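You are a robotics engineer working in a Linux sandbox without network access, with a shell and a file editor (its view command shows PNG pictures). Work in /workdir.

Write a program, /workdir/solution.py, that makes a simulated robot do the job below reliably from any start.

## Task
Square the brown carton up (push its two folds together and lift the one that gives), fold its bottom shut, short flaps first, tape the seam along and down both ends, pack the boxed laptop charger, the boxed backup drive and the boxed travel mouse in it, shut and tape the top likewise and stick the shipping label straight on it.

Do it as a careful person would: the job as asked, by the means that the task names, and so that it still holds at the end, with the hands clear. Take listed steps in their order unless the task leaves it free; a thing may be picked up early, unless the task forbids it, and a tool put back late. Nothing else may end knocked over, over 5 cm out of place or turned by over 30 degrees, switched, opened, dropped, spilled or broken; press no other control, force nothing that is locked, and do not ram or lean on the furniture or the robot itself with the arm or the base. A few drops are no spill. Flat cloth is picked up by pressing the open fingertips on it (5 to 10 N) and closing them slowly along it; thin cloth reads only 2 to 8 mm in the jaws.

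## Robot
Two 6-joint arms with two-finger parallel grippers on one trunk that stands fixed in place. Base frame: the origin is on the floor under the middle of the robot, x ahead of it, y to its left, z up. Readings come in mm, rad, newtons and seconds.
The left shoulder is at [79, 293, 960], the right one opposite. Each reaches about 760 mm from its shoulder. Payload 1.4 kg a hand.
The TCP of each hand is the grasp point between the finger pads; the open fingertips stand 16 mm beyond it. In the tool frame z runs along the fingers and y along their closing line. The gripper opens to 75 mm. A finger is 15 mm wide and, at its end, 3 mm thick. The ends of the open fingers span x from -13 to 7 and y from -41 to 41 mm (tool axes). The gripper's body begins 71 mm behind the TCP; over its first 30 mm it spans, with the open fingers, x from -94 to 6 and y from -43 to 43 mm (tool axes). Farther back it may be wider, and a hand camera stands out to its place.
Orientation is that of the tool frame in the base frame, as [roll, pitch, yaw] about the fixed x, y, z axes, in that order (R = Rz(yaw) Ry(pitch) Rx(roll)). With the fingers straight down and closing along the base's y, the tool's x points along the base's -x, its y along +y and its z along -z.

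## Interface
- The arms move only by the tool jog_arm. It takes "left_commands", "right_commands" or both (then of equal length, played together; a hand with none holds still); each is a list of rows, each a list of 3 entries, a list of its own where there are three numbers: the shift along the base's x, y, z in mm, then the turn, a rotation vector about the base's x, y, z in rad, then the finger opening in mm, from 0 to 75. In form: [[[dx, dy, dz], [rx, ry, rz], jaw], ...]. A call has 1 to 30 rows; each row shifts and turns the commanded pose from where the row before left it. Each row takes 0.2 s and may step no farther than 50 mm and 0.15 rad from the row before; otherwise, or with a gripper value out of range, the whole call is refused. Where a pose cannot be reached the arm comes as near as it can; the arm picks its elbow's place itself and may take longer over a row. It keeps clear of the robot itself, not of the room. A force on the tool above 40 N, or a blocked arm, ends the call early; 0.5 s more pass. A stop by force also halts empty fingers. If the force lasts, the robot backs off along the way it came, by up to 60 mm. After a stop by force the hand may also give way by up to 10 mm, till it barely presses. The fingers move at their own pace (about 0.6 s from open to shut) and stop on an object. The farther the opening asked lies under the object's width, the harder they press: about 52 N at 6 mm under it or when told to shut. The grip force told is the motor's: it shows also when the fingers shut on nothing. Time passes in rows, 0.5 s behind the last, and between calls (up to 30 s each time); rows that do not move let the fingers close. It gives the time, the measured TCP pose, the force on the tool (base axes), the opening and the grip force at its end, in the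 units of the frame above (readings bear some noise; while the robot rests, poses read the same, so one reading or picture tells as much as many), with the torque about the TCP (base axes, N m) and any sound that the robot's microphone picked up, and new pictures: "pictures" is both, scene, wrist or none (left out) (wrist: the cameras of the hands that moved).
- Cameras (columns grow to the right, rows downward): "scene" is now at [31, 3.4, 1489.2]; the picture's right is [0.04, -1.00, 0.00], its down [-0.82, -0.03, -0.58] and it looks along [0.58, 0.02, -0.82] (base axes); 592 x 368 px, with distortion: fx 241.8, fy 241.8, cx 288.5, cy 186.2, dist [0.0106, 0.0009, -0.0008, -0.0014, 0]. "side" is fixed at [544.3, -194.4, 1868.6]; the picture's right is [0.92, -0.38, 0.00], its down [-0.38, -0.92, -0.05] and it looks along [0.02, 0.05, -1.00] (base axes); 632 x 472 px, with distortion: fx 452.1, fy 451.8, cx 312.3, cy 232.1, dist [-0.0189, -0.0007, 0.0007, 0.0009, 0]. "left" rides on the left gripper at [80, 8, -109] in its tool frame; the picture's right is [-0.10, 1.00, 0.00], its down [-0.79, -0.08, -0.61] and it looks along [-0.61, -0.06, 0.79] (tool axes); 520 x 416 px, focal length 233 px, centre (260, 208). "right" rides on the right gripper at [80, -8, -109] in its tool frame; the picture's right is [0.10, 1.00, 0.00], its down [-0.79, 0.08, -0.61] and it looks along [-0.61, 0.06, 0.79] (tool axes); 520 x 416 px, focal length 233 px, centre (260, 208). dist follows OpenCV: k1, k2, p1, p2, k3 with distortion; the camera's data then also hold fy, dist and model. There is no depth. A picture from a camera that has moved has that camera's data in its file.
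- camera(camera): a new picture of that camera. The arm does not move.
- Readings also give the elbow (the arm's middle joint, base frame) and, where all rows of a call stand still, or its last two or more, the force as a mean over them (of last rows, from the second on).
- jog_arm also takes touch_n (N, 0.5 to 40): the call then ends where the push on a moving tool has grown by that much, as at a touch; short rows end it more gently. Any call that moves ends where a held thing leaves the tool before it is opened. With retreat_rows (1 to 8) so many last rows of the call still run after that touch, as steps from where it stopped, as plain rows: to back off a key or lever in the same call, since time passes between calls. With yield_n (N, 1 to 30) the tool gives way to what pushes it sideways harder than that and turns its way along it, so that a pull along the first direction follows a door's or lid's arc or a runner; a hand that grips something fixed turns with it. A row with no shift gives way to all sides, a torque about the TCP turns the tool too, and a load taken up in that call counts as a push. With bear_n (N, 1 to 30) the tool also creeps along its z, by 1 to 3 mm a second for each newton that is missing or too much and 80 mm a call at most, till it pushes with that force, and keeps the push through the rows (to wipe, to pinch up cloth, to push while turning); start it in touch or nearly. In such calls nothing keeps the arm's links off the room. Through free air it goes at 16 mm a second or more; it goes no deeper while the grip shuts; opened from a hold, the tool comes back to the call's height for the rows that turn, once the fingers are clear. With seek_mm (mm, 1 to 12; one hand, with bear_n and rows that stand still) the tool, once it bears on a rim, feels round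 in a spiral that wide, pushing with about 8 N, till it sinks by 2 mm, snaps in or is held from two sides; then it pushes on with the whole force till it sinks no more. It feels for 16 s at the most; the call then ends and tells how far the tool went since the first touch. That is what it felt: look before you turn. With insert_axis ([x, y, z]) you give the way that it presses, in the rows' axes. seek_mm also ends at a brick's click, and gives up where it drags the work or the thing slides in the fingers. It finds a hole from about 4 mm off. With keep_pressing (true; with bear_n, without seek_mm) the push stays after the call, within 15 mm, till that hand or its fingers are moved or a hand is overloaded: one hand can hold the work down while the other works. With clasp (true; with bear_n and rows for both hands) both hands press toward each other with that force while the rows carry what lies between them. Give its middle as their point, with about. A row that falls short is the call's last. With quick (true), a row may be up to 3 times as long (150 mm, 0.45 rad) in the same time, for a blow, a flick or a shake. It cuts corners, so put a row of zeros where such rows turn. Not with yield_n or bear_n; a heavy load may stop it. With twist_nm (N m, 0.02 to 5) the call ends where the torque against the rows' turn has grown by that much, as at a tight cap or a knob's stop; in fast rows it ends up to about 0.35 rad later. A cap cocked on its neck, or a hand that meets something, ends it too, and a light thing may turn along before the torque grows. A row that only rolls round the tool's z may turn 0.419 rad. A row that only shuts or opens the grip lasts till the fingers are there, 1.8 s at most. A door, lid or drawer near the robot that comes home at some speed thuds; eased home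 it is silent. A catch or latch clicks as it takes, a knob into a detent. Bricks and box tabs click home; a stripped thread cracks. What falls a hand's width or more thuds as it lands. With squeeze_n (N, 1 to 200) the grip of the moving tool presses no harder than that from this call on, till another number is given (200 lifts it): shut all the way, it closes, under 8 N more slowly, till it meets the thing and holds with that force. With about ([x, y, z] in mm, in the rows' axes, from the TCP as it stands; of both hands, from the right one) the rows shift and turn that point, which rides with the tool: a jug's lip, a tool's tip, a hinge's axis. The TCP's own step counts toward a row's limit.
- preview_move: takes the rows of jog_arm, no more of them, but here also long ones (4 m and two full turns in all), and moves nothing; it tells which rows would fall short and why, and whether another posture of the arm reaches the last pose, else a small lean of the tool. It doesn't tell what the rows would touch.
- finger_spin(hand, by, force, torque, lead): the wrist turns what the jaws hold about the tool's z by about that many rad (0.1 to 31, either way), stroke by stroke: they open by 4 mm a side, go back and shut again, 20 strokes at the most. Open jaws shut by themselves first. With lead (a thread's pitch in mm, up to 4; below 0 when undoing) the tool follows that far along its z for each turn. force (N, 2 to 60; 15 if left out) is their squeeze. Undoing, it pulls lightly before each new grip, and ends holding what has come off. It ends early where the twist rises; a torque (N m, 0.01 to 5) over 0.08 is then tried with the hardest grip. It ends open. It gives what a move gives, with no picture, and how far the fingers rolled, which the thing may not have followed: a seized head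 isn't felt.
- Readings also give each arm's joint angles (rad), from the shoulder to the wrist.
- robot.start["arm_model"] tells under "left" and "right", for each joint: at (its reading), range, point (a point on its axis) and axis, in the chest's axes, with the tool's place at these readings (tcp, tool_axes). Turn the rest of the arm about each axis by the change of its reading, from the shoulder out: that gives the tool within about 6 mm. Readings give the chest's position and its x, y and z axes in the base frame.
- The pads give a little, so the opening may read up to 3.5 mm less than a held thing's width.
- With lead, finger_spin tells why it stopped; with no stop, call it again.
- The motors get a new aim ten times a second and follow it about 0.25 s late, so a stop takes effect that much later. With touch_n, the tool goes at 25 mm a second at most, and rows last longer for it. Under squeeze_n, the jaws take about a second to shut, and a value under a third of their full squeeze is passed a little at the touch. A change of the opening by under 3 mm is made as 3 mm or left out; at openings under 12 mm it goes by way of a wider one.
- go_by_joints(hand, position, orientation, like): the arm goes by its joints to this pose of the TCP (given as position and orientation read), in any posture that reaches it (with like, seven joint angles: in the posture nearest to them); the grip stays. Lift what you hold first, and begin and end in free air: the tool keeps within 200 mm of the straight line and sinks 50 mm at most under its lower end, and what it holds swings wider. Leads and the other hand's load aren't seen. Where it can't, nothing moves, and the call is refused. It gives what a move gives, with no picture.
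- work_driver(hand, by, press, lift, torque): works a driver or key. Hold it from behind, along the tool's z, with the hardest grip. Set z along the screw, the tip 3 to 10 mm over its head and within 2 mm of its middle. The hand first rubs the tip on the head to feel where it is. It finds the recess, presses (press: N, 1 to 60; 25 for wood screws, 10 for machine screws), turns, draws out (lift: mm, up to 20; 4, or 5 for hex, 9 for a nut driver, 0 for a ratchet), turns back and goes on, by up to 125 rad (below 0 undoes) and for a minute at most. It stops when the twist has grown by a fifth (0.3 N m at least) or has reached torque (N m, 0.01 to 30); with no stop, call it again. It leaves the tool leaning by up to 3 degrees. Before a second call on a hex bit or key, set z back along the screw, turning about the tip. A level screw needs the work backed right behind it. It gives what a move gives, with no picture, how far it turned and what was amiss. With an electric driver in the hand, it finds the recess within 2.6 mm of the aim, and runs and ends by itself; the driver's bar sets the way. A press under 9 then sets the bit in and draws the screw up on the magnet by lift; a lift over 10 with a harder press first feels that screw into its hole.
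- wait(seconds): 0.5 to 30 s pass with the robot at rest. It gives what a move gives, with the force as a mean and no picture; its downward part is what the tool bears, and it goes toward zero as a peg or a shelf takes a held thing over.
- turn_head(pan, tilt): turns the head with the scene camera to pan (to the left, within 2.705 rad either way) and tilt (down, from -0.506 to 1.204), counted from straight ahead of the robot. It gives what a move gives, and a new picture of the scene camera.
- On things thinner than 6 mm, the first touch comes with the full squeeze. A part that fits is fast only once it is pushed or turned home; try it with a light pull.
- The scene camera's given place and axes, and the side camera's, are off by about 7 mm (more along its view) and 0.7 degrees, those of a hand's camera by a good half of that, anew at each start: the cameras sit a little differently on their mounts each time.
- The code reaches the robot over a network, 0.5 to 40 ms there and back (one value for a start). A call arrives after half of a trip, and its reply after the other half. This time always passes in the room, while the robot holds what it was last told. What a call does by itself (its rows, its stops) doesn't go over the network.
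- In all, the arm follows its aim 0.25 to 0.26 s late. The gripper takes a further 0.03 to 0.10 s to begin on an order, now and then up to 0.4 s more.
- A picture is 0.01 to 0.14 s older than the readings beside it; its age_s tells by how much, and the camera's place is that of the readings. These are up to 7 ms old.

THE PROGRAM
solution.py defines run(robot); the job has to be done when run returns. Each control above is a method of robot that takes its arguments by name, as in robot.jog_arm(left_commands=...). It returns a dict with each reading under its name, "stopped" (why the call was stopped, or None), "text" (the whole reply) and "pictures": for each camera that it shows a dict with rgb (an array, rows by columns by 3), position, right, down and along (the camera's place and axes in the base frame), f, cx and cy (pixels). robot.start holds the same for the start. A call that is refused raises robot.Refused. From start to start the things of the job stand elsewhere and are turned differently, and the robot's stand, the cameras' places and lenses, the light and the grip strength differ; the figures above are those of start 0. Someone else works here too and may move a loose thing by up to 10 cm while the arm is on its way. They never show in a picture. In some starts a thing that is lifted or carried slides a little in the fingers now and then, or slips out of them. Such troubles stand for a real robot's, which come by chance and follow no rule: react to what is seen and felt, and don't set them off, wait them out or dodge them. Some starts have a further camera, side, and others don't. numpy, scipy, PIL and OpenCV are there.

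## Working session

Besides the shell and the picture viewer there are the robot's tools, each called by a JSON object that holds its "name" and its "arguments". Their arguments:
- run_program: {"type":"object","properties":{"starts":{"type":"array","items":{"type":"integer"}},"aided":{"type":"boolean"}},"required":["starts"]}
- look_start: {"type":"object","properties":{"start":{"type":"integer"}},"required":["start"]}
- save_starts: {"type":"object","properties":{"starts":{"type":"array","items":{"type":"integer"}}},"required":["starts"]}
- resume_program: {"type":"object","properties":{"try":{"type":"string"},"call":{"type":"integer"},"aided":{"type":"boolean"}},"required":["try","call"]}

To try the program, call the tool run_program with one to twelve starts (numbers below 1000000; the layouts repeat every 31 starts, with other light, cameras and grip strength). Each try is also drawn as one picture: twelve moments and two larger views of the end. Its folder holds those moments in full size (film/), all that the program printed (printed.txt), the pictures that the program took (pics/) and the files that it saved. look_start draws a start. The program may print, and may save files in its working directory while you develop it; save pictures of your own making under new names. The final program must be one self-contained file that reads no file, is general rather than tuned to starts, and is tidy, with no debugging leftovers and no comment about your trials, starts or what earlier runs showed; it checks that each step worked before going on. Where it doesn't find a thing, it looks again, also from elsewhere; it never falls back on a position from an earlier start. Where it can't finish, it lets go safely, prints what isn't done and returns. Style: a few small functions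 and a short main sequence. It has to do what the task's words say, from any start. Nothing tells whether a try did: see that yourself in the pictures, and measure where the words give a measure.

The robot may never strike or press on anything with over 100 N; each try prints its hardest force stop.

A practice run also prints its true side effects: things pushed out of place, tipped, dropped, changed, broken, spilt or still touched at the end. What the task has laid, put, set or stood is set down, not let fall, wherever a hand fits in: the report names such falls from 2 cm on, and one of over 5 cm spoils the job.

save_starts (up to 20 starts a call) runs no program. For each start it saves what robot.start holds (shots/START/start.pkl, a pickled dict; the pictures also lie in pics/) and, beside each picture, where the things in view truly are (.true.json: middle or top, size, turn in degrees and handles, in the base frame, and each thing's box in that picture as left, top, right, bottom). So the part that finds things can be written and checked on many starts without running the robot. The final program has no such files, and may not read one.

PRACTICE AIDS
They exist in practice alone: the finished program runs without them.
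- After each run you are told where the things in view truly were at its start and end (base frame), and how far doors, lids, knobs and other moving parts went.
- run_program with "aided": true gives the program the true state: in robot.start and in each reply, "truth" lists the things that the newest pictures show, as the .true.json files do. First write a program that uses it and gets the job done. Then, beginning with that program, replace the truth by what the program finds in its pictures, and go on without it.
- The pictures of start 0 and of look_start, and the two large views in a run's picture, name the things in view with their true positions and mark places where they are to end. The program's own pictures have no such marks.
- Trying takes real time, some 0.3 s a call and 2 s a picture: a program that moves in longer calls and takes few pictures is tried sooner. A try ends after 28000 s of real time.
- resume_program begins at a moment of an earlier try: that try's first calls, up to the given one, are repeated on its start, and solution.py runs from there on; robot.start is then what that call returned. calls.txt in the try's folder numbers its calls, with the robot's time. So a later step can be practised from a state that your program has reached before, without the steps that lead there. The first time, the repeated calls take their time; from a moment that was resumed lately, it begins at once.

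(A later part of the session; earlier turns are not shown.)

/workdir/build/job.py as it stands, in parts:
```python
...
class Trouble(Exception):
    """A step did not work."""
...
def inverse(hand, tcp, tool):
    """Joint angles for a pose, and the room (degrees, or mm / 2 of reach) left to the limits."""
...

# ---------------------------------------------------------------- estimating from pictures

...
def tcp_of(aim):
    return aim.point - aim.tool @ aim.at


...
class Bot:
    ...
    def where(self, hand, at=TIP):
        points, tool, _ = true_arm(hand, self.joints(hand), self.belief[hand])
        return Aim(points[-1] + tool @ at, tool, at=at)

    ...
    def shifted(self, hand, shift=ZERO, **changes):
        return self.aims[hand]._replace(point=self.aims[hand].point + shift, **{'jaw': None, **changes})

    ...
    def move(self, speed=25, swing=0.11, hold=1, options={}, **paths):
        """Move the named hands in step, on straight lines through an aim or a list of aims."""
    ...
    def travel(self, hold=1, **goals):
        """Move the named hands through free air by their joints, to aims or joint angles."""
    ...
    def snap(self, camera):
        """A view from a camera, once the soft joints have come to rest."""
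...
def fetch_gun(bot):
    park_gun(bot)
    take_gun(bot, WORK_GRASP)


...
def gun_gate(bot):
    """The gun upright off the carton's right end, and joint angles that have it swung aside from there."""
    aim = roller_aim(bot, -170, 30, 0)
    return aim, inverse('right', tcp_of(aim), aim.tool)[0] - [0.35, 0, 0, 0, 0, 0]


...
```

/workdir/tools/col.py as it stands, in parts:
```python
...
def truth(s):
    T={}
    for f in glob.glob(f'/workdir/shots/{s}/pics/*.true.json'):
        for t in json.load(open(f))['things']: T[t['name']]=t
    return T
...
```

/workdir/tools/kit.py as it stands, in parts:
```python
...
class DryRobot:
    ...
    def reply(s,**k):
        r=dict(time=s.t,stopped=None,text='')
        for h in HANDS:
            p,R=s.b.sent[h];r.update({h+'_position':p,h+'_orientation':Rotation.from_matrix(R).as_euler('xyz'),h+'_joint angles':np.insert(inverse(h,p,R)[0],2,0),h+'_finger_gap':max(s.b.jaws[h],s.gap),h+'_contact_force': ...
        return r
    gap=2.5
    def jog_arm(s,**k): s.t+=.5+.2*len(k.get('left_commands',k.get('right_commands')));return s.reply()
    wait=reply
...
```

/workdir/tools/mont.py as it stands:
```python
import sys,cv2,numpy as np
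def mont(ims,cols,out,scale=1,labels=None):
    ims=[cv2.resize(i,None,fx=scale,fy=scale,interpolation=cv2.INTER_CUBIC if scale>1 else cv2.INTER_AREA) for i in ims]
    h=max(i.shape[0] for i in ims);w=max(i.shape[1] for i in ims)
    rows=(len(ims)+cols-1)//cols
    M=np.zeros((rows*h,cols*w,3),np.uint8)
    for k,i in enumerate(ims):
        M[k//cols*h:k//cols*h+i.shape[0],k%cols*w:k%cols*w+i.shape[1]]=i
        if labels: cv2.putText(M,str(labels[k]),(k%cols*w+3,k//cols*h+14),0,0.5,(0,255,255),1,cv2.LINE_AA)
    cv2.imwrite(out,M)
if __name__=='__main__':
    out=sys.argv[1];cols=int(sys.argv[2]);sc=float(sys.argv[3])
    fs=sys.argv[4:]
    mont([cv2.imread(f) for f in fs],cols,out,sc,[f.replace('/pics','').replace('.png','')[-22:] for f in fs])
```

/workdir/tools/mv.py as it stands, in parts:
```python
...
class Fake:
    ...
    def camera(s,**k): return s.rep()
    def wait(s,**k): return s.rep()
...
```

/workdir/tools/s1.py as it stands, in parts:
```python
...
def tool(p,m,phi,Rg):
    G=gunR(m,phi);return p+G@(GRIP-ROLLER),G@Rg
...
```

View /workdir/runs/137_start52/film.png

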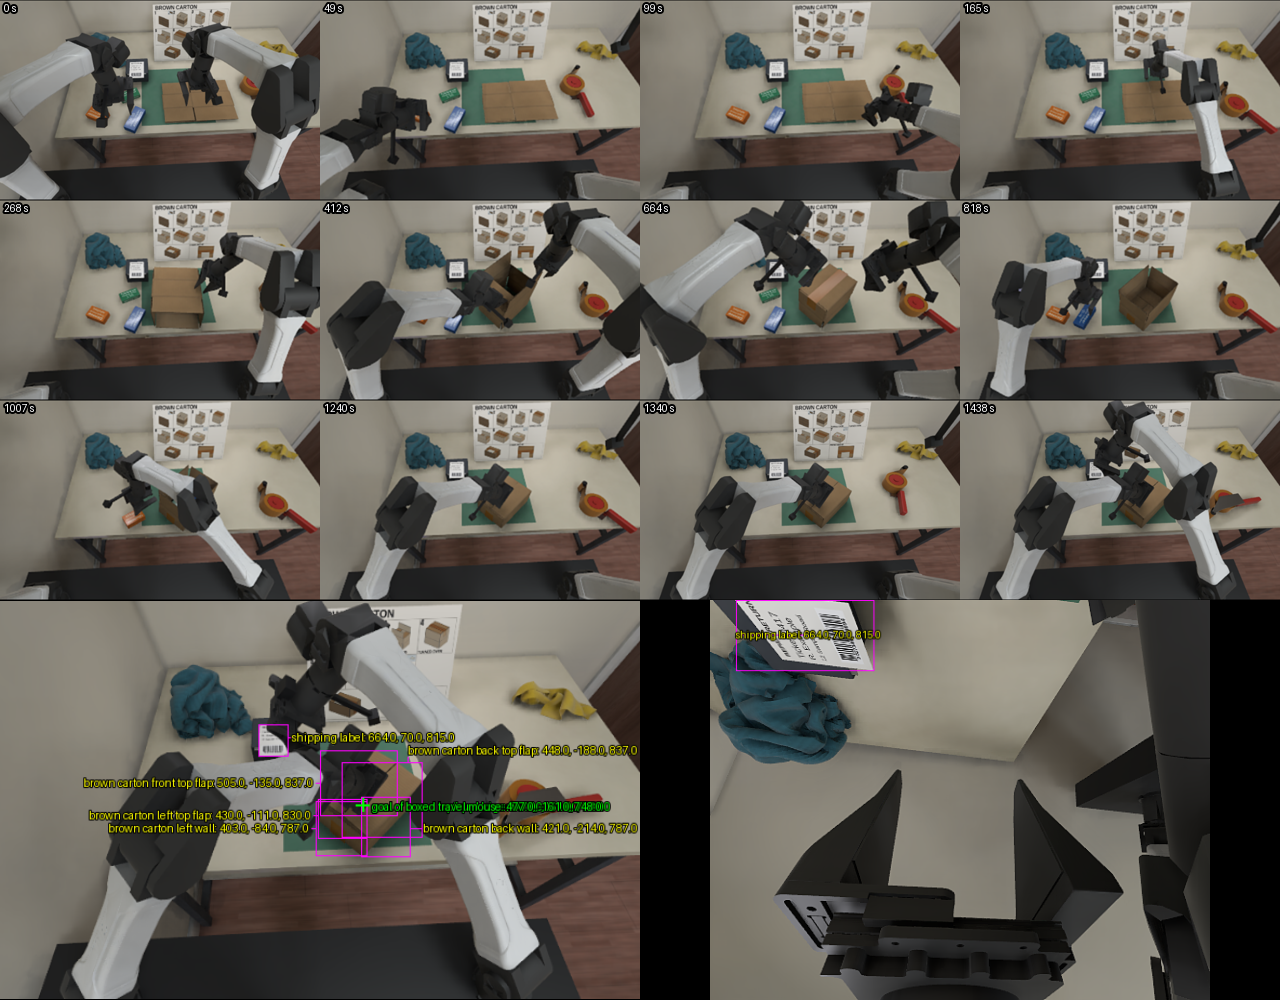

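```bash
cd /workdir && python3 tools/mont.py /tmp/o.png 2 1.2 runs/137_start52/pics/877_scene.png runs/137_start52/pics/880_right.png runs/137_start52/pics/884_right.png runs/137_start52/pics/865_right.png
```

```text
(no output)
```

View /tmp/o.png

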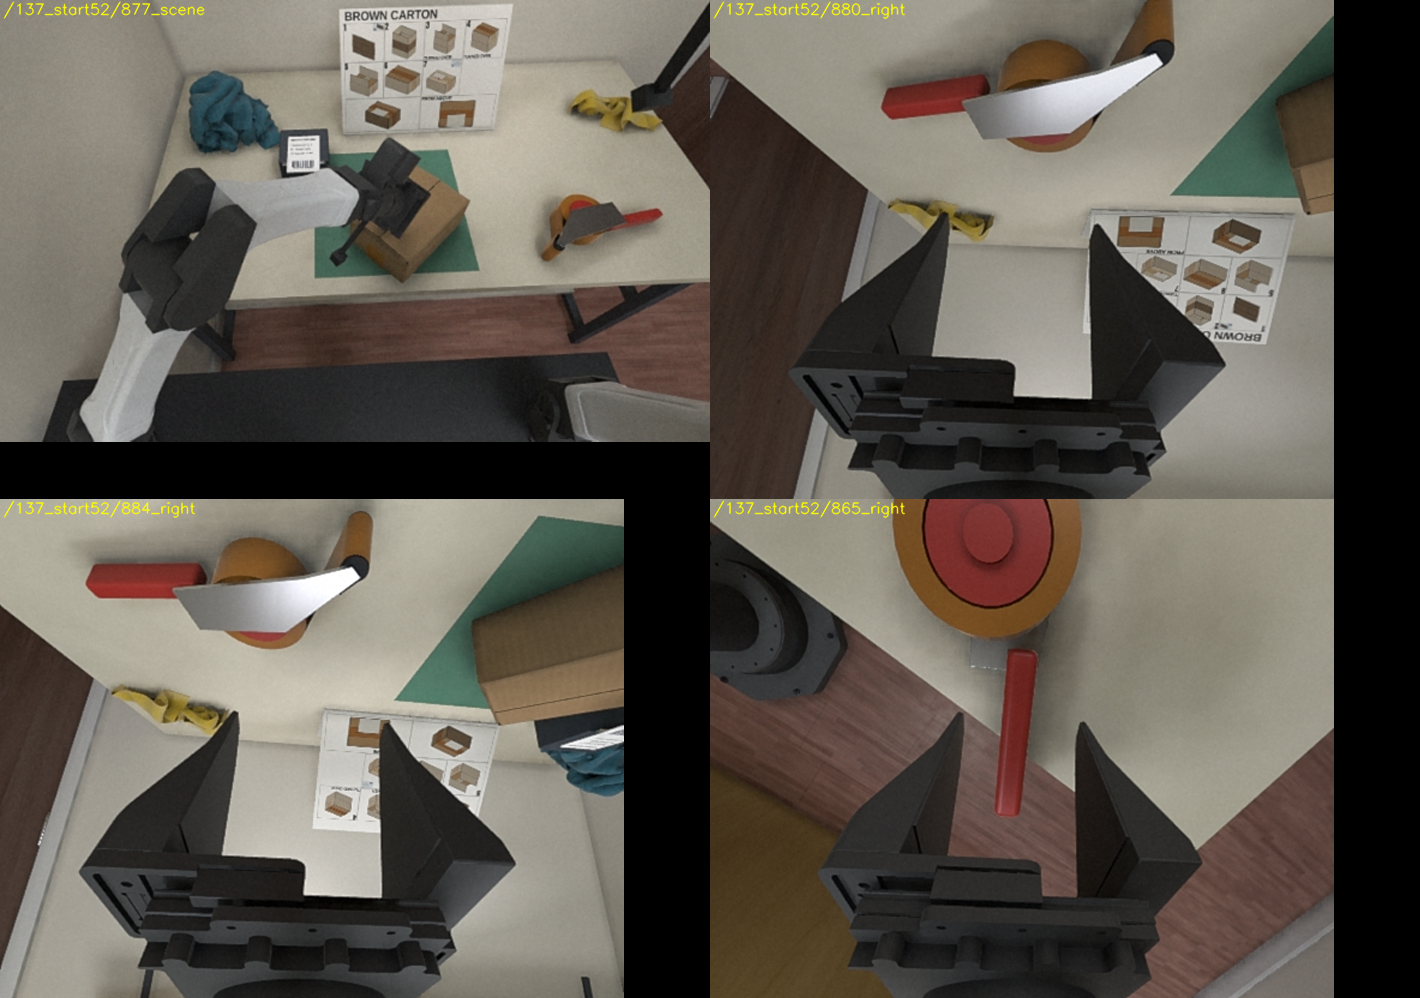

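```bash
cd /workdir && tools/sol <<'EOF'
fetch_gun(b)
b.move(right=b.shifted('right', 75 * Z))
q0=inverse('right',tcp_of(b.aims['right']),b.aims['right'].tool)[0];q1=gun_gate(b)[1]
for s in np.linspace(0,1,11):
    b.travel(hold=1,right=q0+s*(q1-q0));b.snap('right');t=b.robot.truth['red tape gun'];w=b.where('right',ZERO)
    log('%.1f'%s,'gun in hand',(np.array(t['centre'])-w.point)@w.tool@WORK_GRASP.T,t['centre'],'seen' if 'red tape gun' in b.robot.seen else '',b.reply['right_gripper_force'],b.gap('right'))
EOF
```

```text
(no output)
```

{"name": "resume_program", "arguments": {"try": "136_start52", "call": 745, "aided": true}}

```text
start 52: the program ran to its end; ended at 1288 s after 42 calls; force stops 0; side effects: carton back top is still touched; carton front top is still touched; ct gun is still touched; picture: runs/138_start52/film.png
truly, at the start (base frame, mm): boxed laptop charger middle [398.0, 80.0, 757.0], turned 154.0 degrees; brown carton inside top [460.0, -165.0, 818.0], turned -90.0 degrees; boxed backup drive middle [543.0, 112.0, 752.0], turned -67.0 degrees; boxed travel mouse middle [430.0, 260.0, 758.0], turned 65.0 degrees; shipping label middle [664.0, 70.0, 815.0], turned -90.0 degrees; brown carton left bottom flap middle [420.0, -135.0, 748.0], turned to 0.0 degrees (shut 90.0, open 0.0); brown carton front bottom flap middle [416.0, -165.0, 742.0], turned to 0.0 degrees (shut 90.0, open 0.0); brown carton left wall middle [500.0, -135.0, 748.0], turned to 2.0 degrees (shut 90.0, open 0.0); brown carton back bottom flap middle [416.0, -315.0, 751.0], turned to 0.0 degrees (shut 90.0, open 0.0); brown carton back wall middle [500.0, -315.0, 751.0], turned to 178.0 degrees (shut 90.0, open 0.0); brown carton left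 top flap middle [580.0, -135.0, 748.0], turned to 0.0 degrees (shut 90.0, open 0.0); brown carton front top flap middle [584.0, -165.0, 742.0], turned to 0.0 degrees (shut 90.0, open 0.0); brown carton back top flap middle [584.0, -315.0, 751.0], turned to 0.0 degrees (shut 90.0, open 0.0); label feeder middle [690.0, 70.0, 777.0], turned -90.0 degrees
truly, at the end (base frame, mm): brown carton middle [532.0, -108.0, 787.0], turned -47.0 degrees; shipping label middle [664.0, 70.0, 815.0], turned -90.0 degrees; brown carton left top flap middle [429.0, -111.0, 829.0], turned to 90.0 degrees (shut 90.0, open 0.0); brown carton left wall middle [403.0, -83.0, 787.0], turned to 89.9 degrees (shut 90.0, open 0.0); brown carton back top flap middle [448.0, -188.0, 833.0], turned to 90.3 degrees (shut 90.0, open 0.0); brown carton front top flap middle [505.0, -135.0, 833.0], turned to 90.3 degrees (shut 90.0, open 0.0); red tape gun middle [585.0, -514.0, 1005.0], turned 93.0 degrees; brown carton back wall middle [421.0, -214.0, 787.0], turned to 90.1 degrees (shut 90.0, open 0.0); brown carton right top flap middle [524.0, -211.0, 829.0], turned to 90.0 degrees (shut 90.0, open 0.0); brown carton right wall middle [550.0, -239.0, 787.0], turned to 89.9 degrees (shut 90.0, open 0.0); label feeder middle [690.0, 70.0, 777.0], turned -90.0 degrees
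truly, parts that move: brown carton left bottom flap turns from 90 (shut) to 0 (open) degrees: 0 at the start, 0 to 0 on the way, 0 at the end; brown carton front bottom flap turns from 90 (shut) to 0 (open) degrees: 0 at the start, 0 to 0 on the way, 0 at the end; brown carton left wall turns from 90 (shut) to 0 (open) degrees: 2 at the start, 2 to 89.9 on the way, 89.9 at the end; brown carton back bottom flap turns from 90 (shut) to 0 (open) degrees: 0 at the start, 0 to 0 on the way, 0 at the end; brown carton back wall turns from 90 (shut) to 0 (open) degrees: 178 at the start, 90.1 to 178 on the way, 90.1 at the end; brown carton left top flap turns from 90 (shut) to 0 (open) degrees: 0 at the start, 0 to 90 on the way, 90 at the end; brown carton front top flap turns from 90 (shut) to 0 (open) degrees: 0 at the start, 0 to 90.3 on the way, 90.3 at the end; brown carton back top flap turns from 90 (shut) to 0 (open) degrees: 0 at the start, 0 to 90.3 on the way, 90.3 at the end
```

```bash
cd /workdir && grep "gun in hand" runs/138_start52/log.txt | sed -E 's/ +/ /g'; python3 tools/mont.py /tmp/o.png 4 0.6 $(ls runs/138_start52/pics/*right.png | tail -12)
```

```text
0.0 gun in hand [82.4 15.7 -0.5] [411.0, -629.0, 883.0] seen 55.5 21.8
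0.1 gun in hand [80.7 15.1 -1.5] [424.0, -607.0, 899.0] seen 54.5 21.8
0.2 gun in hand [79.5 12.6 -1.5] [436.0, -586.0, 912.0] seen 54.5 21.8
0.3 gun in hand [77.7 9.3 -3.4] [446.0, -569.0, 919.0] seen 55.5 21.8
0.4 gun in hand [76. 7.3 -4.6] [456.0, -555.0, 924.0] seen 55.2 21.8
0.5 gun in hand [73.9 7.6 -4.9] [467.0, -546.0, 932.0] seen 55.2 21.8
0.6 gun in hand [71. 8.2 -8.1] [482.0, -539.0, 936.0] seen 54.6 21.8
0.7 gun in hand [68.6 9.1 -9. ] [502.0, -535.0, 944.0] seen 55.5 21.8
0.8 gun in hand [ 66.8 11.1 -10.5] [526.0, -531.0, 958.0] seen 55.4 21.8
0.9 gun in hand [ 65.2 12.7 -12.2] [555.0, -526.0, 978.0] seen 55.0 21.8
1.0 gun in hand [ 65.3 13.9 -13.3] [585.0, -514.0, 1005.0] seen 54.7 21.8
```

View /tmp/o.png

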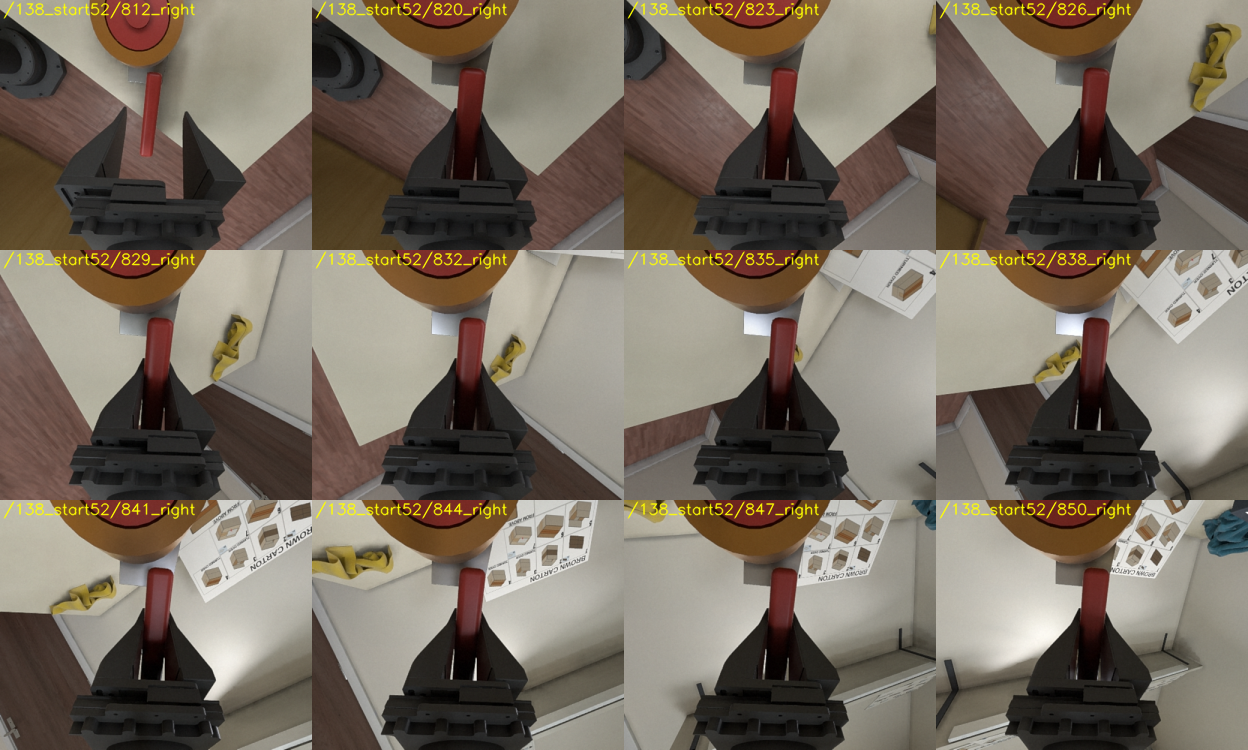

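```bash
cd /workdir && tools/sol <<'EOF'
fetch_gun(b)
b.move(right=b.shifted('right', 75 * Z))
R=b.robot.r;n=[0]
def jog(**k):
    k['pictures']='wrist';r=R.jog_arm(**k);log(len(k['right_commands']),r['text'][:900].replace('\n',' | '),[ (t['centre'],t['yaw'],t.get('tilt')) for t in r.get('truth') or [] if t['name']=='red tape gun'])
    log('rows',[np.round(np.r_[c[0],np.degrees(c[1])],1).tolist() for c in k['right_commands'][::4]])
    for i in range(3):
        p=R.camera(camera='right');log([ (t['centre'],t['yaw'],t.get('tilt')) for t in p.get('truth') or [] if t['name']=='red tape gun']);w=R.wait(seconds=0.5);log(w['right_finger_gap'],w['right_gripper_force'],w['text'][-80:])
    raise Trouble('end')
b.robot.jog_arm=jog
b.travel(hold=0,right=gun_gate(b)[1])
EOF
```

```text
(no output)
```

{"name": "resume_program", "arguments": {"try": "136_start52", "call": 745, "aided": true}}

```text
start 52: the program ran to its end; ended at 1268 s after 17 calls; force stops 0; side effects: carton back top is still touched; carton front top is still touched; ct gun is still touched; picture: runs/139_start52/film.png
truly, at the start (base frame, mm): boxed laptop charger middle [398.0, 80.0, 757.0], turned 154.0 degrees; brown carton inside top [460.0, -165.0, 818.0], turned -90.0 degrees; boxed backup drive middle [543.0, 112.0, 752.0], turned -67.0 degrees; boxed travel mouse middle [430.0, 260.0, 758.0], turned 65.0 degrees; shipping label middle [664.0, 70.0, 815.0], turned -90.0 degrees; brown carton left bottom flap middle [420.0, -135.0, 748.0], turned to 0.0 degrees (shut 90.0, open 0.0); brown carton front bottom flap middle [416.0, -165.0, 742.0], turned to 0.0 degrees (shut 90.0, open 0.0); brown carton left wall middle [500.0, -135.0, 748.0], turned to 2.0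 degrees (shut 90.0, open 0.0); brown carton back bottom flap middle [416.0, -315.0, 751.0], turned to 0.0 degrees (shut 90.0, open 0.0); brown carton back wall middle [500.0, -315.0, 751.0], turned to 178.0 degrees (shut 90.0, open 0.0); brown carton left top flap middle [580.0, -135.0, 748.0], turned to 0.0 degrees (shut 90.0, open 0.0); brown carton front top flap middle [584.0, -165.0, 742.0], turned to 0.0 degrees (shut 90.0, open 0.0); brown carton back top flap middle [584.0, -315.0, 751.0], turned to 0.0 degrees (shut 90.0, open 0.0); label feeder middle [690.0, 70.0, 777.0], turned -90.0 degrees
truly, at the end (base frame, mm): brown carton middle [532.0, -108.0, 787.0], turned -47.0 degrees; shipping label middle [664.0, 70.0, 815.0], turned -90.0 degrees; brown carton left top flap middle [429.0, -111.0, 829.0], turned to 90.0 degrees (shut 90.0, open 0.0); brown carton left wall middle [403.0, -83.0, 787.0], turned to 89.9 degrees (shut 90.0, open 0.0); brown carton back top flap middle [448.0, -188.0, 833.0], turned to 90.3 degrees (shut 90.0, open 0.0); brown carton front top flap middle [505.0, -135.0, 833.0], turned to 90.3 degrees (shut 90.0, open 0.0); red tape gun middle [558.0, -526.0, 979.0], turned 125.0 degrees; brown carton back wall middle [421.0, -214.0, 787.0], turned to 90.1 degrees (shut 90.0, open 0.0); brown carton right top flap middle [524.0, -211.0, 829.0], turned to 90.0 degrees (shut 90.0, open 0.0); brown carton right wall middle [550.0, -239.0, 787.0], turned to 89.9 degrees (shut 90.0, open 0.0); label feeder middle [690.0, 70.0, 777.0], turned -90.0 degrees
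truly, parts that move: brown carton left bottom flap turns from 90 (shut) to 0 (open) degrees: 0 at the start, 0 to 0 on the way, 0 at the end; brown carton front bottom flap turns from 90 (shut) to 0 (open) degrees: 0 at the start, 0 to 0 on the way, 0 at the end; brown carton left wall turns from 90 (shut) to 0 (open) degrees: 2 at the start, 2 to 89.9 on the way, 89.9 at the end; brown carton back bottom flap turns from 90 (shut) to 0 (open) degrees: 0 at the start, 0 to 0 on the way, 0 at the end; brown carton back wall turns from 90 (shut) to 0 (open) degrees: 178 at the start, 90.1 to 178 on the way, 90.1 at the end; brown carton left top flap turns from 90 (shut) to 0 (open) degrees: 0 at the start, 0 to 90 on the way, 90 at the end; brown carton front top flap turns from 90 (shut) to 0 (open) degrees: 0 at the start, 0 to 90.3 on the way, 90.3 at the end; brown carton back top flap turns from 90 (shut) to 0 (open) degrees: 0 at the start, 0 to 90.3 on the way, 90.3 at the end
```

```bash
cd /workdir && tail -12 runs/139_start52/log.txt | sed -E 's/ +/ /g' | cut -c1-1100; python3 tools/mont.py /tmp/o.png 4 0.6 $(ls runs/139_start52/pics/*right.png | tail -4)
```

```text
[([557.0, -525.0, 978.0], 124.0, 85)]
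21.8 54.7 , 0.0002], [0.0, 1.0, 0.0], [-0.0002, 0.0, 1.0]]
head pan, tilt: [-0.059, 1.005]
[([557.0, -526.0, 979.0], 125.0, 85)]
21.8 55.0 , 0.0002], [0.0, 1.0, 0.0], [-0.0002, 0.0, 1.0]]
head pan, tilt: [-0.059, 1.005]
[([557.0, -526.0, 979.0], 125.0, 85)]
21.8 55.1 , 0.0002], [0.0, 1.0, 0.0], [-0.0002, 0.0, 1.0]]
head pan, tilt: [-0.059, 1.005]
 TROUBLE end [] [array([ 291, -729, 829])]
FAILED Trouble('end') [('travel', 713), ('play', 27), ('play', 740), ('jog', 13)]
 > [ 532 -108 787] yaw -47.0 tilt 90 btf=90.3 ftf=90.3 ltf=90.0 lw=89.9 rtf=90.0 
```

```bash
cd /workdir && sed -n 76,337p src/20_sight.py
```

```text
        return self.centre + self.focal * xy

    def sample(self, image, points):
        return read_at(image, self.project(points))

    def hide(self, centres, radii):
        """Leave out what some balls cover."""
        covered, depths = np.zeros(self.unhidden.shape, np.uint8), (centres - self.eye) @ self.axes[:, 2]
        for pixel, radius, depth in zip(self.project(centres), radii, depths):
            if depth > radius + 20:
                cv2.circle(covered, tuple(pixel.round().astype(int).tolist()), int(self.focal[0] * radius / depth + 2), 1, -1)
        self.unhidden &= covered == 0

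    def bench_colour(self):
        ground = self.sample(self.rgb, bench_grid(0, 10)[25:60, 25:125]).reshape(-1, 3)
        ground = ground[ground.min(1) > 40]
        low, high = np.percentile(ground.min(1), [75, 92])
        return np.median(ground[(ground.min(1) >= low) & (ground.min(1) <= high)], 0)

    def classify(self, bench_colour):
        """Sort the pixels by their colour relative to that of the bench top."""
        logs = np.log((self.rgb + 4) / (bench_colour + 4))
        red, blue, light = logs[..., 0] - logs[..., 1], logs[..., 2] - logs[..., 1], logs.mean(2)
        off_mat, off_roll = np.hypot(red + 0.385, blue + 0.07), red - 0.13 + 0.53 * blue
        masks = dict(
            mat=(off_mat < 0.08) & (light > -1.4),
            bench=(abs(red) < 0.09) & (abs(blue) < 0.12) & (light > -0.6),
            card=(np.hypot(red - 0.17, blue + 0.21) < 0.08) & (light > -1.8),
            blue=(blue > 0.2) & (red < -0.09),
            green=(red < -0.14) & (abs(blue - 0.39 * red - 0.07) < 0.09) & (off_mat > 0.06),
            orange=(red > 0.15) & (blue < -0.6 * red) & (off_roll > np.interp(blue, [-0.34, -0.3, 0], [-0.15, 0.02, -0.13]))
            & ((red > 0.25) | (blue > -0.33)),
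            red=(red > 0.55) & (blue > -0.25),
            dark=(light < -0.8) & (abs(red + 0.03) < 0.15) & (blue > -0.11) & (blue < 0.21),
            white=(light > -0.3) & (abs(red + 0.04) < 0.06) & (blue > 0.045))
        for colour in ('blue', 'green', 'orange'):
            masks[colour] = binary_fill_holes(masks[colour])
        masks['open'] = self.unhidden
        if self.joints is not None:
            blobs = cv2.connectedComponents(masks['dark'].astype(np.uint8))[1]
            hand = (blobs == np.bincount(blobs[-60:].ravel(), masks['dark'][-60:].ravel()).argmax())
            masks['open'] = self.unhidden & (cv2.dilate(hand.astype(np.uint8), np.ones((5, 5))) == 0)
        self.masks = {name: (mask & masks['open']).astype(np.float32) for name, mask in masks.items()}

    def beside(self, colour):
        """What may lie next to the outline of a solid of this colour."""
        if colour in ('mat', 'white'):
            return self.masks['bench' if colour == 'mat' else 'dark']
        return self.masks['open'] * (1 - self.masks[colour]) * (1 - self.masks['dark'])


def camera_pose(picture):
    u, _, vt = np.linalg.svd(np.column_stack([picture[k] for k in ('right', 'down', 'along')]))
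    return np.array(picture['position'], float), u @ vt


def read_at(image, pixels):
    return cv2.remap(image, pixels.astype(np.float32), None, cv2.INTER_LINEAR)


def bench_grid(height, step):
    x, y = np.meshgrid(np.arange(100, 850, step), np.arange(-850, 550, step), indexing='ij')
    return np.dstack([x, y, np.full(x.shape, BENCH + height)])


def prism(colour, outline, rise):
    """A convex solid: an outline and the same outline shifted by rise."""
    return Solid(colour, np.vstack([outline, np.asarray(outline) + rise]))


def slab(colour, middle, half_a, half_b, rise):
    return prism(colour, middle + np.array([half_a + half_b, half_b - half_a,
                                            -half_a - half_b, half_a - half_b]), rise)


def faces(solid):
    """Outward normals and offsets of a solid's sides, then of its two ends."""
    first, second = np.split(solid.corners, 2)
    along = np.roll(first, -1, 0) - first
    normals = np.vstack([np.cross(along, second - first), [np.cross(along[0], along[1])] * 2])
    on_face = np.vstack([first, first[:1], second[:1]])
    normals *= (np.sign((normals * (on_face - solid.corners.mean(0))).sum(1))
                / np.linalg.norm(normals, axis=1))[:, None]
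    return normals, (normals * on_face).sum(1)


def ray_depth(solid, eye, rays):
    """How far rays from the eye go before they meet the solid (inf where they miss it)."""
    normals, offsets = faces(solid)
    rate = rays @ normals.T + 1e-12
    depth = (offsets - normals @ eye) / rate
    enter, leave = np.where(rate < 0, depth, 0).max(1), np.where(rate > 0, depth, np.inf).min(1)
    return np.where(enter < leave, enter, np.inf)


def outline_edges(solid, eye):
    """Index pairs of the corners between which the solid's outline runs."""
    normals, offsets = faces(solid)
    seen = normals @ eye > offsets
    n = len(seen) - 2
    return [pair for k in range(n) for pair, other in (
        ((k, (k + 1) % n), n), ((n + k, n + (k + 1) % n), n + 1), ((k, n + k), (k - 1) % n))
        if seen[k] != seen[other]]


def outline_points(view, solids, others):
    """Points on the visible outline: solid index, corner weights, outward direction, edge number."""
    corners = np.vstack([solid.corners for solid in solids])
    rows, first = [], 0
    for index, solid in enumerate(solids):
        for i, j in outline_edges(solid, view.eye):
            a, b = solid.corners[i], solid.corners[j]
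            count = int(np.linalg.norm(b - a) / 7 + 0.5)
            if count:
                out = unit(np.cross(a - view.eye, b - view.eye))
                out *= np.sign(out @ (a - solid.corners.mean(0)))
                rows += [(index, first + i, first + j, (k + 0.5) / count, *out) for k in range(count)]
        first += len(solid.corners)
    rows = np.array(rows)
    index, i, j = rows[:, :3].astype(int).T
    weights = np.eye(first)[i] * (1 - rows[:, 3:4]) + np.eye(first)[j] * rows[:, 3:4]
    rays = weights @ corners - view.eye
    pixels = view.project(weights @ corners)
    keep = (rays @ view.axes[:, 2] > 40) & (pixels > 4).all(1)
    keep &= (pixels < np.array(view.rgb.shape[1::-1]) - 5).all(1)
    rays += rows[:, 4:] * (rays @ view.axes[:, 2:]) * 3 / view.focal[0]
    colours = np.array([solid.colour for solid in solids])[index]
    for solid in solids + others:
        depth = ray_depth(solid, view.eye, rays)
        keep &= (depth > 0.995) & (np.isinf(depth) | (colours != solid.colour))
    return colours[keep], weights[keep], rows[keep, 4:], (i * first + j)[keep]


Match = namedtuple('Match', 'name weights pixels normals trust expected')


def match_outline(view, belief, name, reach):
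    """Search across the thing's expected outline, up to reach pixels, for its colour's border."""
    solids = belief.solids(name)
    others = [solid for other in belief.shapes if other != name for solid in belief.solids(other)]
    colours, weights, outward, edge = outline_points(view, solids, others)
    if not len(edge):
        return Match(name, weights, np.zeros((0, 2)), np.zeros((0, 2)), np.zeros(0), 0)
    pixels = view.project(weights @ np.vstack([solid.corners for solid in solids]))
    normals = outward @ view.axes[:, :2]
    normals /= np.linalg.norm(normals, axis=1)[:, None]
    steps = np.arange(-reach - 3, reach + 3.1, 0.5)
    lines = pixels[:, None] + steps[:, None] * normals[:, None]
    rgb = read_at(view.rgb, lines)
    slope = np.linalg.norm(rgb[:, 7:-5] - rgb[:, 5:-7], axis=2)
    score = np.zeros_like(slope)
    for colour in set(colours):
        border = read_at(view.masks[colour], lines)[:, :-12] * read_at(view.beside(colour), lines)[:, 12:]
        score[colours == colour] = (border * slope)[colours == colour]
    row, peak = np.arange(len(edge)), score.argmax(1).clip(1, score.shape[1] - 2)
    before, top, after = (slope[row, peak + k] for k in (-1, 0, 1))
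    found = (score[row, peak] > 5) & (top >= before) & (top >= after)
    shift = steps[peak + 6] + 0.25 * (before - after) / np.minimum(before - 2 * top + after, -1e-3)
    crowd = np.bincount(edge, found)[edge]
    return Match(name, weights[found], (pixels + shift[:, None] * normals)[found], normals[found],
                 1 / (0.3 + 0.12 * crowd[found]), len(edge))


def corner_slopes(belief, name):
    """A thing's corners and their derivatives by its parameters."""
    def corners(values):
        return np.vstack([solid.corners for solid in belief.shapes[name](values)])
    here = corners(belief[name])
    return here, np.dstack([(corners(belief[name] + step) - here) / 1e-3
                            for step in 1e-3 * np.eye(len(belief[name]))])


def misfit(view, belief, key, matches, shapes):
    """The matched points' distances from the outlines (pixels), and their Jacobian."""
    by_block, by_jitter = view.place(belief, belief[key])
    errors, jacobians = [], []
    for match in matches:
        corners, slopes = shapes[match.name]
        points = match.weights @ corners
        local = (points - view.eye) @ view.axes
        across = match.normals * view.focal / local[:, 2:]
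        by_point = np.c_[across, -(across * local[:, :2]).sum(1) / local[:, 2]] @ view.axes.T
        by_camera = np.c_[-by_point, np.cross(by_point, points - view.eye)]
        jacobian = np.zeros((len(points), len(belief.mean)))
        jacobian[:, belief.slots[view.camera]] = by_camera @ by_block
        jacobian[:, belief.slots[key]] = by_camera @ by_jitter
        jacobian[:, belief.slots[match.name]] = np.einsum(
            'nk,nkp->np', by_point, np.tensordot(match.weights, slopes, 1))
        errors.append(((view.project(points) - match.pixels) * match.normals).sum(1))
        jacobians.append(jacobian)
    return np.hstack(errors), np.vstack(jacobians)


def refine(belief, views, reaches, names=None, rough=False):
    """Fit the belief to the views; returns for each thing the share of its outline that fits."""
    names = names or list(belief.shapes)
    for key in range(len(views)):
        belief.set(key, 0, JITTER)
    prior, prior_info = belief.mean.copy(), np.linalg.inv(belief.cov)
    for reach in reaches:
        matches = []
        for key, view in enumerate(views):
            view.place(belief, belief[key])
            matches.append([match_outline(view, belief, name, reach) for name in names])
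        for _ in range(3):
            shapes = {name: corner_slopes(belief, name) for name in names}
            info, pull, fits = prior_info.copy(), prior_info @ (belief.mean - prior), []
            for key, view in enumerate(views):
                errors, jacobian = misfit(view, belief, key, matches[key], shapes)
                weight = np.hstack([m.trust for m in matches[key]]) / (1 + (errors / (reach / 4)) ** 2)
                weight /= max(1, reach / 4) ** 2
                info += jacobian.T @ (jacobian * weight[:, None])
                pull += jacobian.T @ (errors * weight)
                fits += np.split(abs(errors) < 1.5, np.cumsum([len(m.trust) for m in matches[key]])[:-1])
            belief.mean -= np.linalg.solve(info, pull)
    if not rough:
        belief.cov = np.linalg.inv(info)
    for key in range(len(views)):
        belief.drop(key)
    good = np.reshape([fit.sum() for fit in fits], (len(views), -1)).sum(0)
    expected = np.array([[m.expected for m in row] for row in matches]).sum(0)
    return dict(zip(names, good / (expected + 3)))


def top_view(views, colours, heights):
    """For each place on the bench, the share of the pictures that show these colours over it at both heights."""
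    grids = [bench_grid(height - BENCH, 5) for height in heights]
    votes, voters = 0, 0.3
    for view in views:
        rays, mask = grids[1] - view.eye, np.max([view.masks[colour] for colour in colours], 0)
        good = (rays @ view.axes[:, 2] > 50) & (-rays[..., 2] > 0.35 * np.linalg.norm(rays, axis=2))
        good = good * np.min([view.sample(view.masks['open'], grid) for grid in grids], 0)
        votes = votes + good * np.min([view.sample(mask, grid) for grid in grids], 0)
        voters = voters + good
    return (votes / voters).astype(np.float32)


def parts_of(solids):
    """The corners of a thing's parts: of its solids that share a colour and a level."""
    return [(colour, np.vstack([solid.corners for solid in group])) for (colour, _), group in
            groupby(solids, lambda solid: (solid.colour, solid.corners[:, 2].mean() // 20))]


def search(views, shape, turns, hint=(0, 0, 0)):
    """Slide and turn a shape's top view over the bench; returns its best [x, y, turn] and score.

    Poses near the hint are favoured.
    """
    parts, best, places = parts_of(shape(ZERO)), (None, -np.inf), bench_grid(0, 5)[..., :2]
    maps = [top_view(views, [colour for colour, _ in parts[k:]], np.percentile(corners[:, 2], [25, 75]))
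            for k, (_, corners) in enumerate(parts)]
    half = int(max(np.hypot(*corners[:, :2].T).max() for _, corners in parts) / 5) + 6
    for angle in turns:
        score = 0.12 * (np.linalg.norm(places - hint[:2], axis=2) < 12) * (abs(wrap(angle - hint[2], 180)) < 9)
        for seen, (_, corners) in zip(maps, parts_of(shape([0, 0, angle]))):
            hull = cv2.convexHull(np.round((corners[:, 1::-1] / 5 + half) * 8).astype(np.int32))
            stamp = cv2.fillConvexPoly(np.zeros((2 * half + 1,) * 2, np.float32), hull, 1.0, shift=3)
            rim = cv2.dilate(stamp, np.ones((7, 7))) - stamp
            score = score + cv2.filter2D(seen, -1, (stamp - rim) / stamp.sum() / len(parts), borderType=cv2.BORDER_CONSTANT)
        if score.max() > best[1]:
            best = np.r_[places.reshape(-1, 2)[score.argmax()], angle], score.max()
    return best
```

```bash
cd /workdir; ls; wc -l src/*.py; cat src/60_gun.py
```

```text
__pycache__
backup
build
pics
runs
shots
solution.py
src
start0
tools
v
   152 src/10_base.py
   337 src/20_sight.py
    91 src/30_things.py
   197 src/40_arms.py
   157 src/45_plan.py
   188 src/50_survey.py
    93 src/60_gun.py
    80 src/61_slide.py
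   161 src/62_square.py
   293 src/64_flaps.py
   159 src/66_tape.py
    69 src/68_turn.py
   109 src/70_pack.py
    97 src/72_label.py
    29 src/90_main.py
  2212 total


# ---------------------------------------------------------------- handling the tape gun

HANDLE, ROLLER, GUN_MIDDLE = np.array([[-106, -26.5, 0], [103, -60, 0], [-16, -6.5, 0]])
GUN_WEIGHT, GUN_PARTS = 4.5, (((-60, 118), (-74, 54), (-30, 30)), ((-192, -60), (-38, -15), (-17, 17)))
CARRY_GRASPS, WORK_GRASP = [reaching(0, slope) for slope in (80, 70, 60, 90, 50, 40)], reaching(0, 70, 180)
PARKING = np.array([425, -605, 32])


def gun_aim(pose, grasp, lift=0.0, jaw=None):
    """The hand round the handle of a gun that lies at pose."""
    axes = turn(Z, pose[2])
    return Aim(on_bench(pose, 29 + lift) + axes @ HANDLE, axes @ grasp, jaw, at=ZERO)


def take_gun(bot, grasp):
    go(bot, 'right', gun_aim(bot.belief['gun'], grasp, 85, 60))
    confirm(bot, 'gun', 'right')
    pose = bot.belief['gun']
    bot.move(15, hold=0, right=gun_aim(pose, grasp, 40))
    bot.move(10, options=GENTLY, right=gun_aim(pose, grasp))
    if not 17 < bot.grip('right', 0) < 27:
        raise Trouble('the tape gun is not in the hand')
    bot.belief.drop('gun')
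    bulk = np.vstack([list(product(*part)) for part in GUN_PARTS])
    bot.loads['right'] = Load(GUN_WEIGHT, (GUN_MIDDLE - HANDLE) @ grasp, (bulk - HANDLE) @ grasp)
    bot.move(15, right=gun_aim(pose, grasp, 45))
    bot.homes.setdefault('gun', pose)


def lay_gun(bot, grasp, pose):
    bot.move(20, right=gun_aim(pose, grasp, 45))
    bot.move(8, right=gun_aim(pose, grasp, 1))
    bot.loads['right'] = Load()
    bot.move(hold=2, right=gun_aim(pose, grasp))
    bot.grip('right', 60)
    bot.belief.set('gun', pose, [4, 4, 3], gun_shape)
    bot.move(20, right=gun_aim(pose, grasp, 85))


def carry_grasp(bot, goal):
    """A grasp that suits the gun both where it lies and at a goal."""
    start = bot.belief['gun']
    plans = ([gun_aim(pose, grasp, lift, 60) for pose in (start, goal) for lift in (0, 85)] for grasp in CARRY_GRASPS)
    return turn(Z, -start[2]) @ choose(bot, 'right', plans, [obstacles(bot, ['gun'])], enough=10, needed=0)[0].tool


def spin_gun(bot):
    """Swing the gun's handle toward the robot with a fingertip; the gun pivots on its roll."""
    pose = bot.belief['gun']
    swing = np.clip(wrap(heading_of(on_bench(pose) - shoulder('right')) - pose[2]), -70, 70)
    steps = [(0, 10, 75), (0, 10, 28), *((share, 0, 28) for share in np.linspace(0, 1, 5)), (1, 10, 75)]

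    def path(tool, lever, beside):
        return [Aim(on_bench(pose, up) + turn(Z, pose[2] + share * swing)
                    @ [-lever, HANDLE[1] + np.sign(swing) * (beside + off), 0], tool, 0) for share, off, up in steps]
    scenes = [obstacles(bot, ['gun']) + [(*faces(solid), True) for solid in gun_shape(pose + share * swing * Z)]
              for share, _, _ in steps]
    aims = choose(bot, 'right', (path(*way) for way in product(TOOLS, (120, 85), (24, 34, 44))), scenes, enough=6)
    go(bot, 'right', aims[0])
    bot.move(10, options=GENTLY, right=aims[1:])
    seek(bot, 'gun', ['right'])


def move_gun(bot, goal):
    """Carry the gun to a pose, unless it lies there."""
    start = bot.belief['gun']
    if np.linalg.norm(np.r_[goal[:2] - start[:2], 2 * wrap(goal[2] - start[2])]) < 25:
        return
    for _ in range(2):
        if not succeeds(carry_grasp, bot, goal):
            spin_gun(bot)
    grasp = carry_grasp(bot, goal)
    take_gun(bot, grasp)
    go(bot, 'right', gun_aim(goal, grasp, 60))
    lay_gun(bot, grasp, goal)


def park_gun(bot):
    """Lay the gun out of the carton's way, turned so that the hand can take it to work with it."""
    move_gun(bot, inboard(bot, PARKING, 85))


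def fetch_gun(bot):
    park_gun(bot)
    take_gun(bot, WORK_GRASP)


def return_gun(bot):
    move_gun(bot, bot.homes['gun'])
    confirm(bot, 'gun', 'right')
    go(bot, 'right', REST)
```

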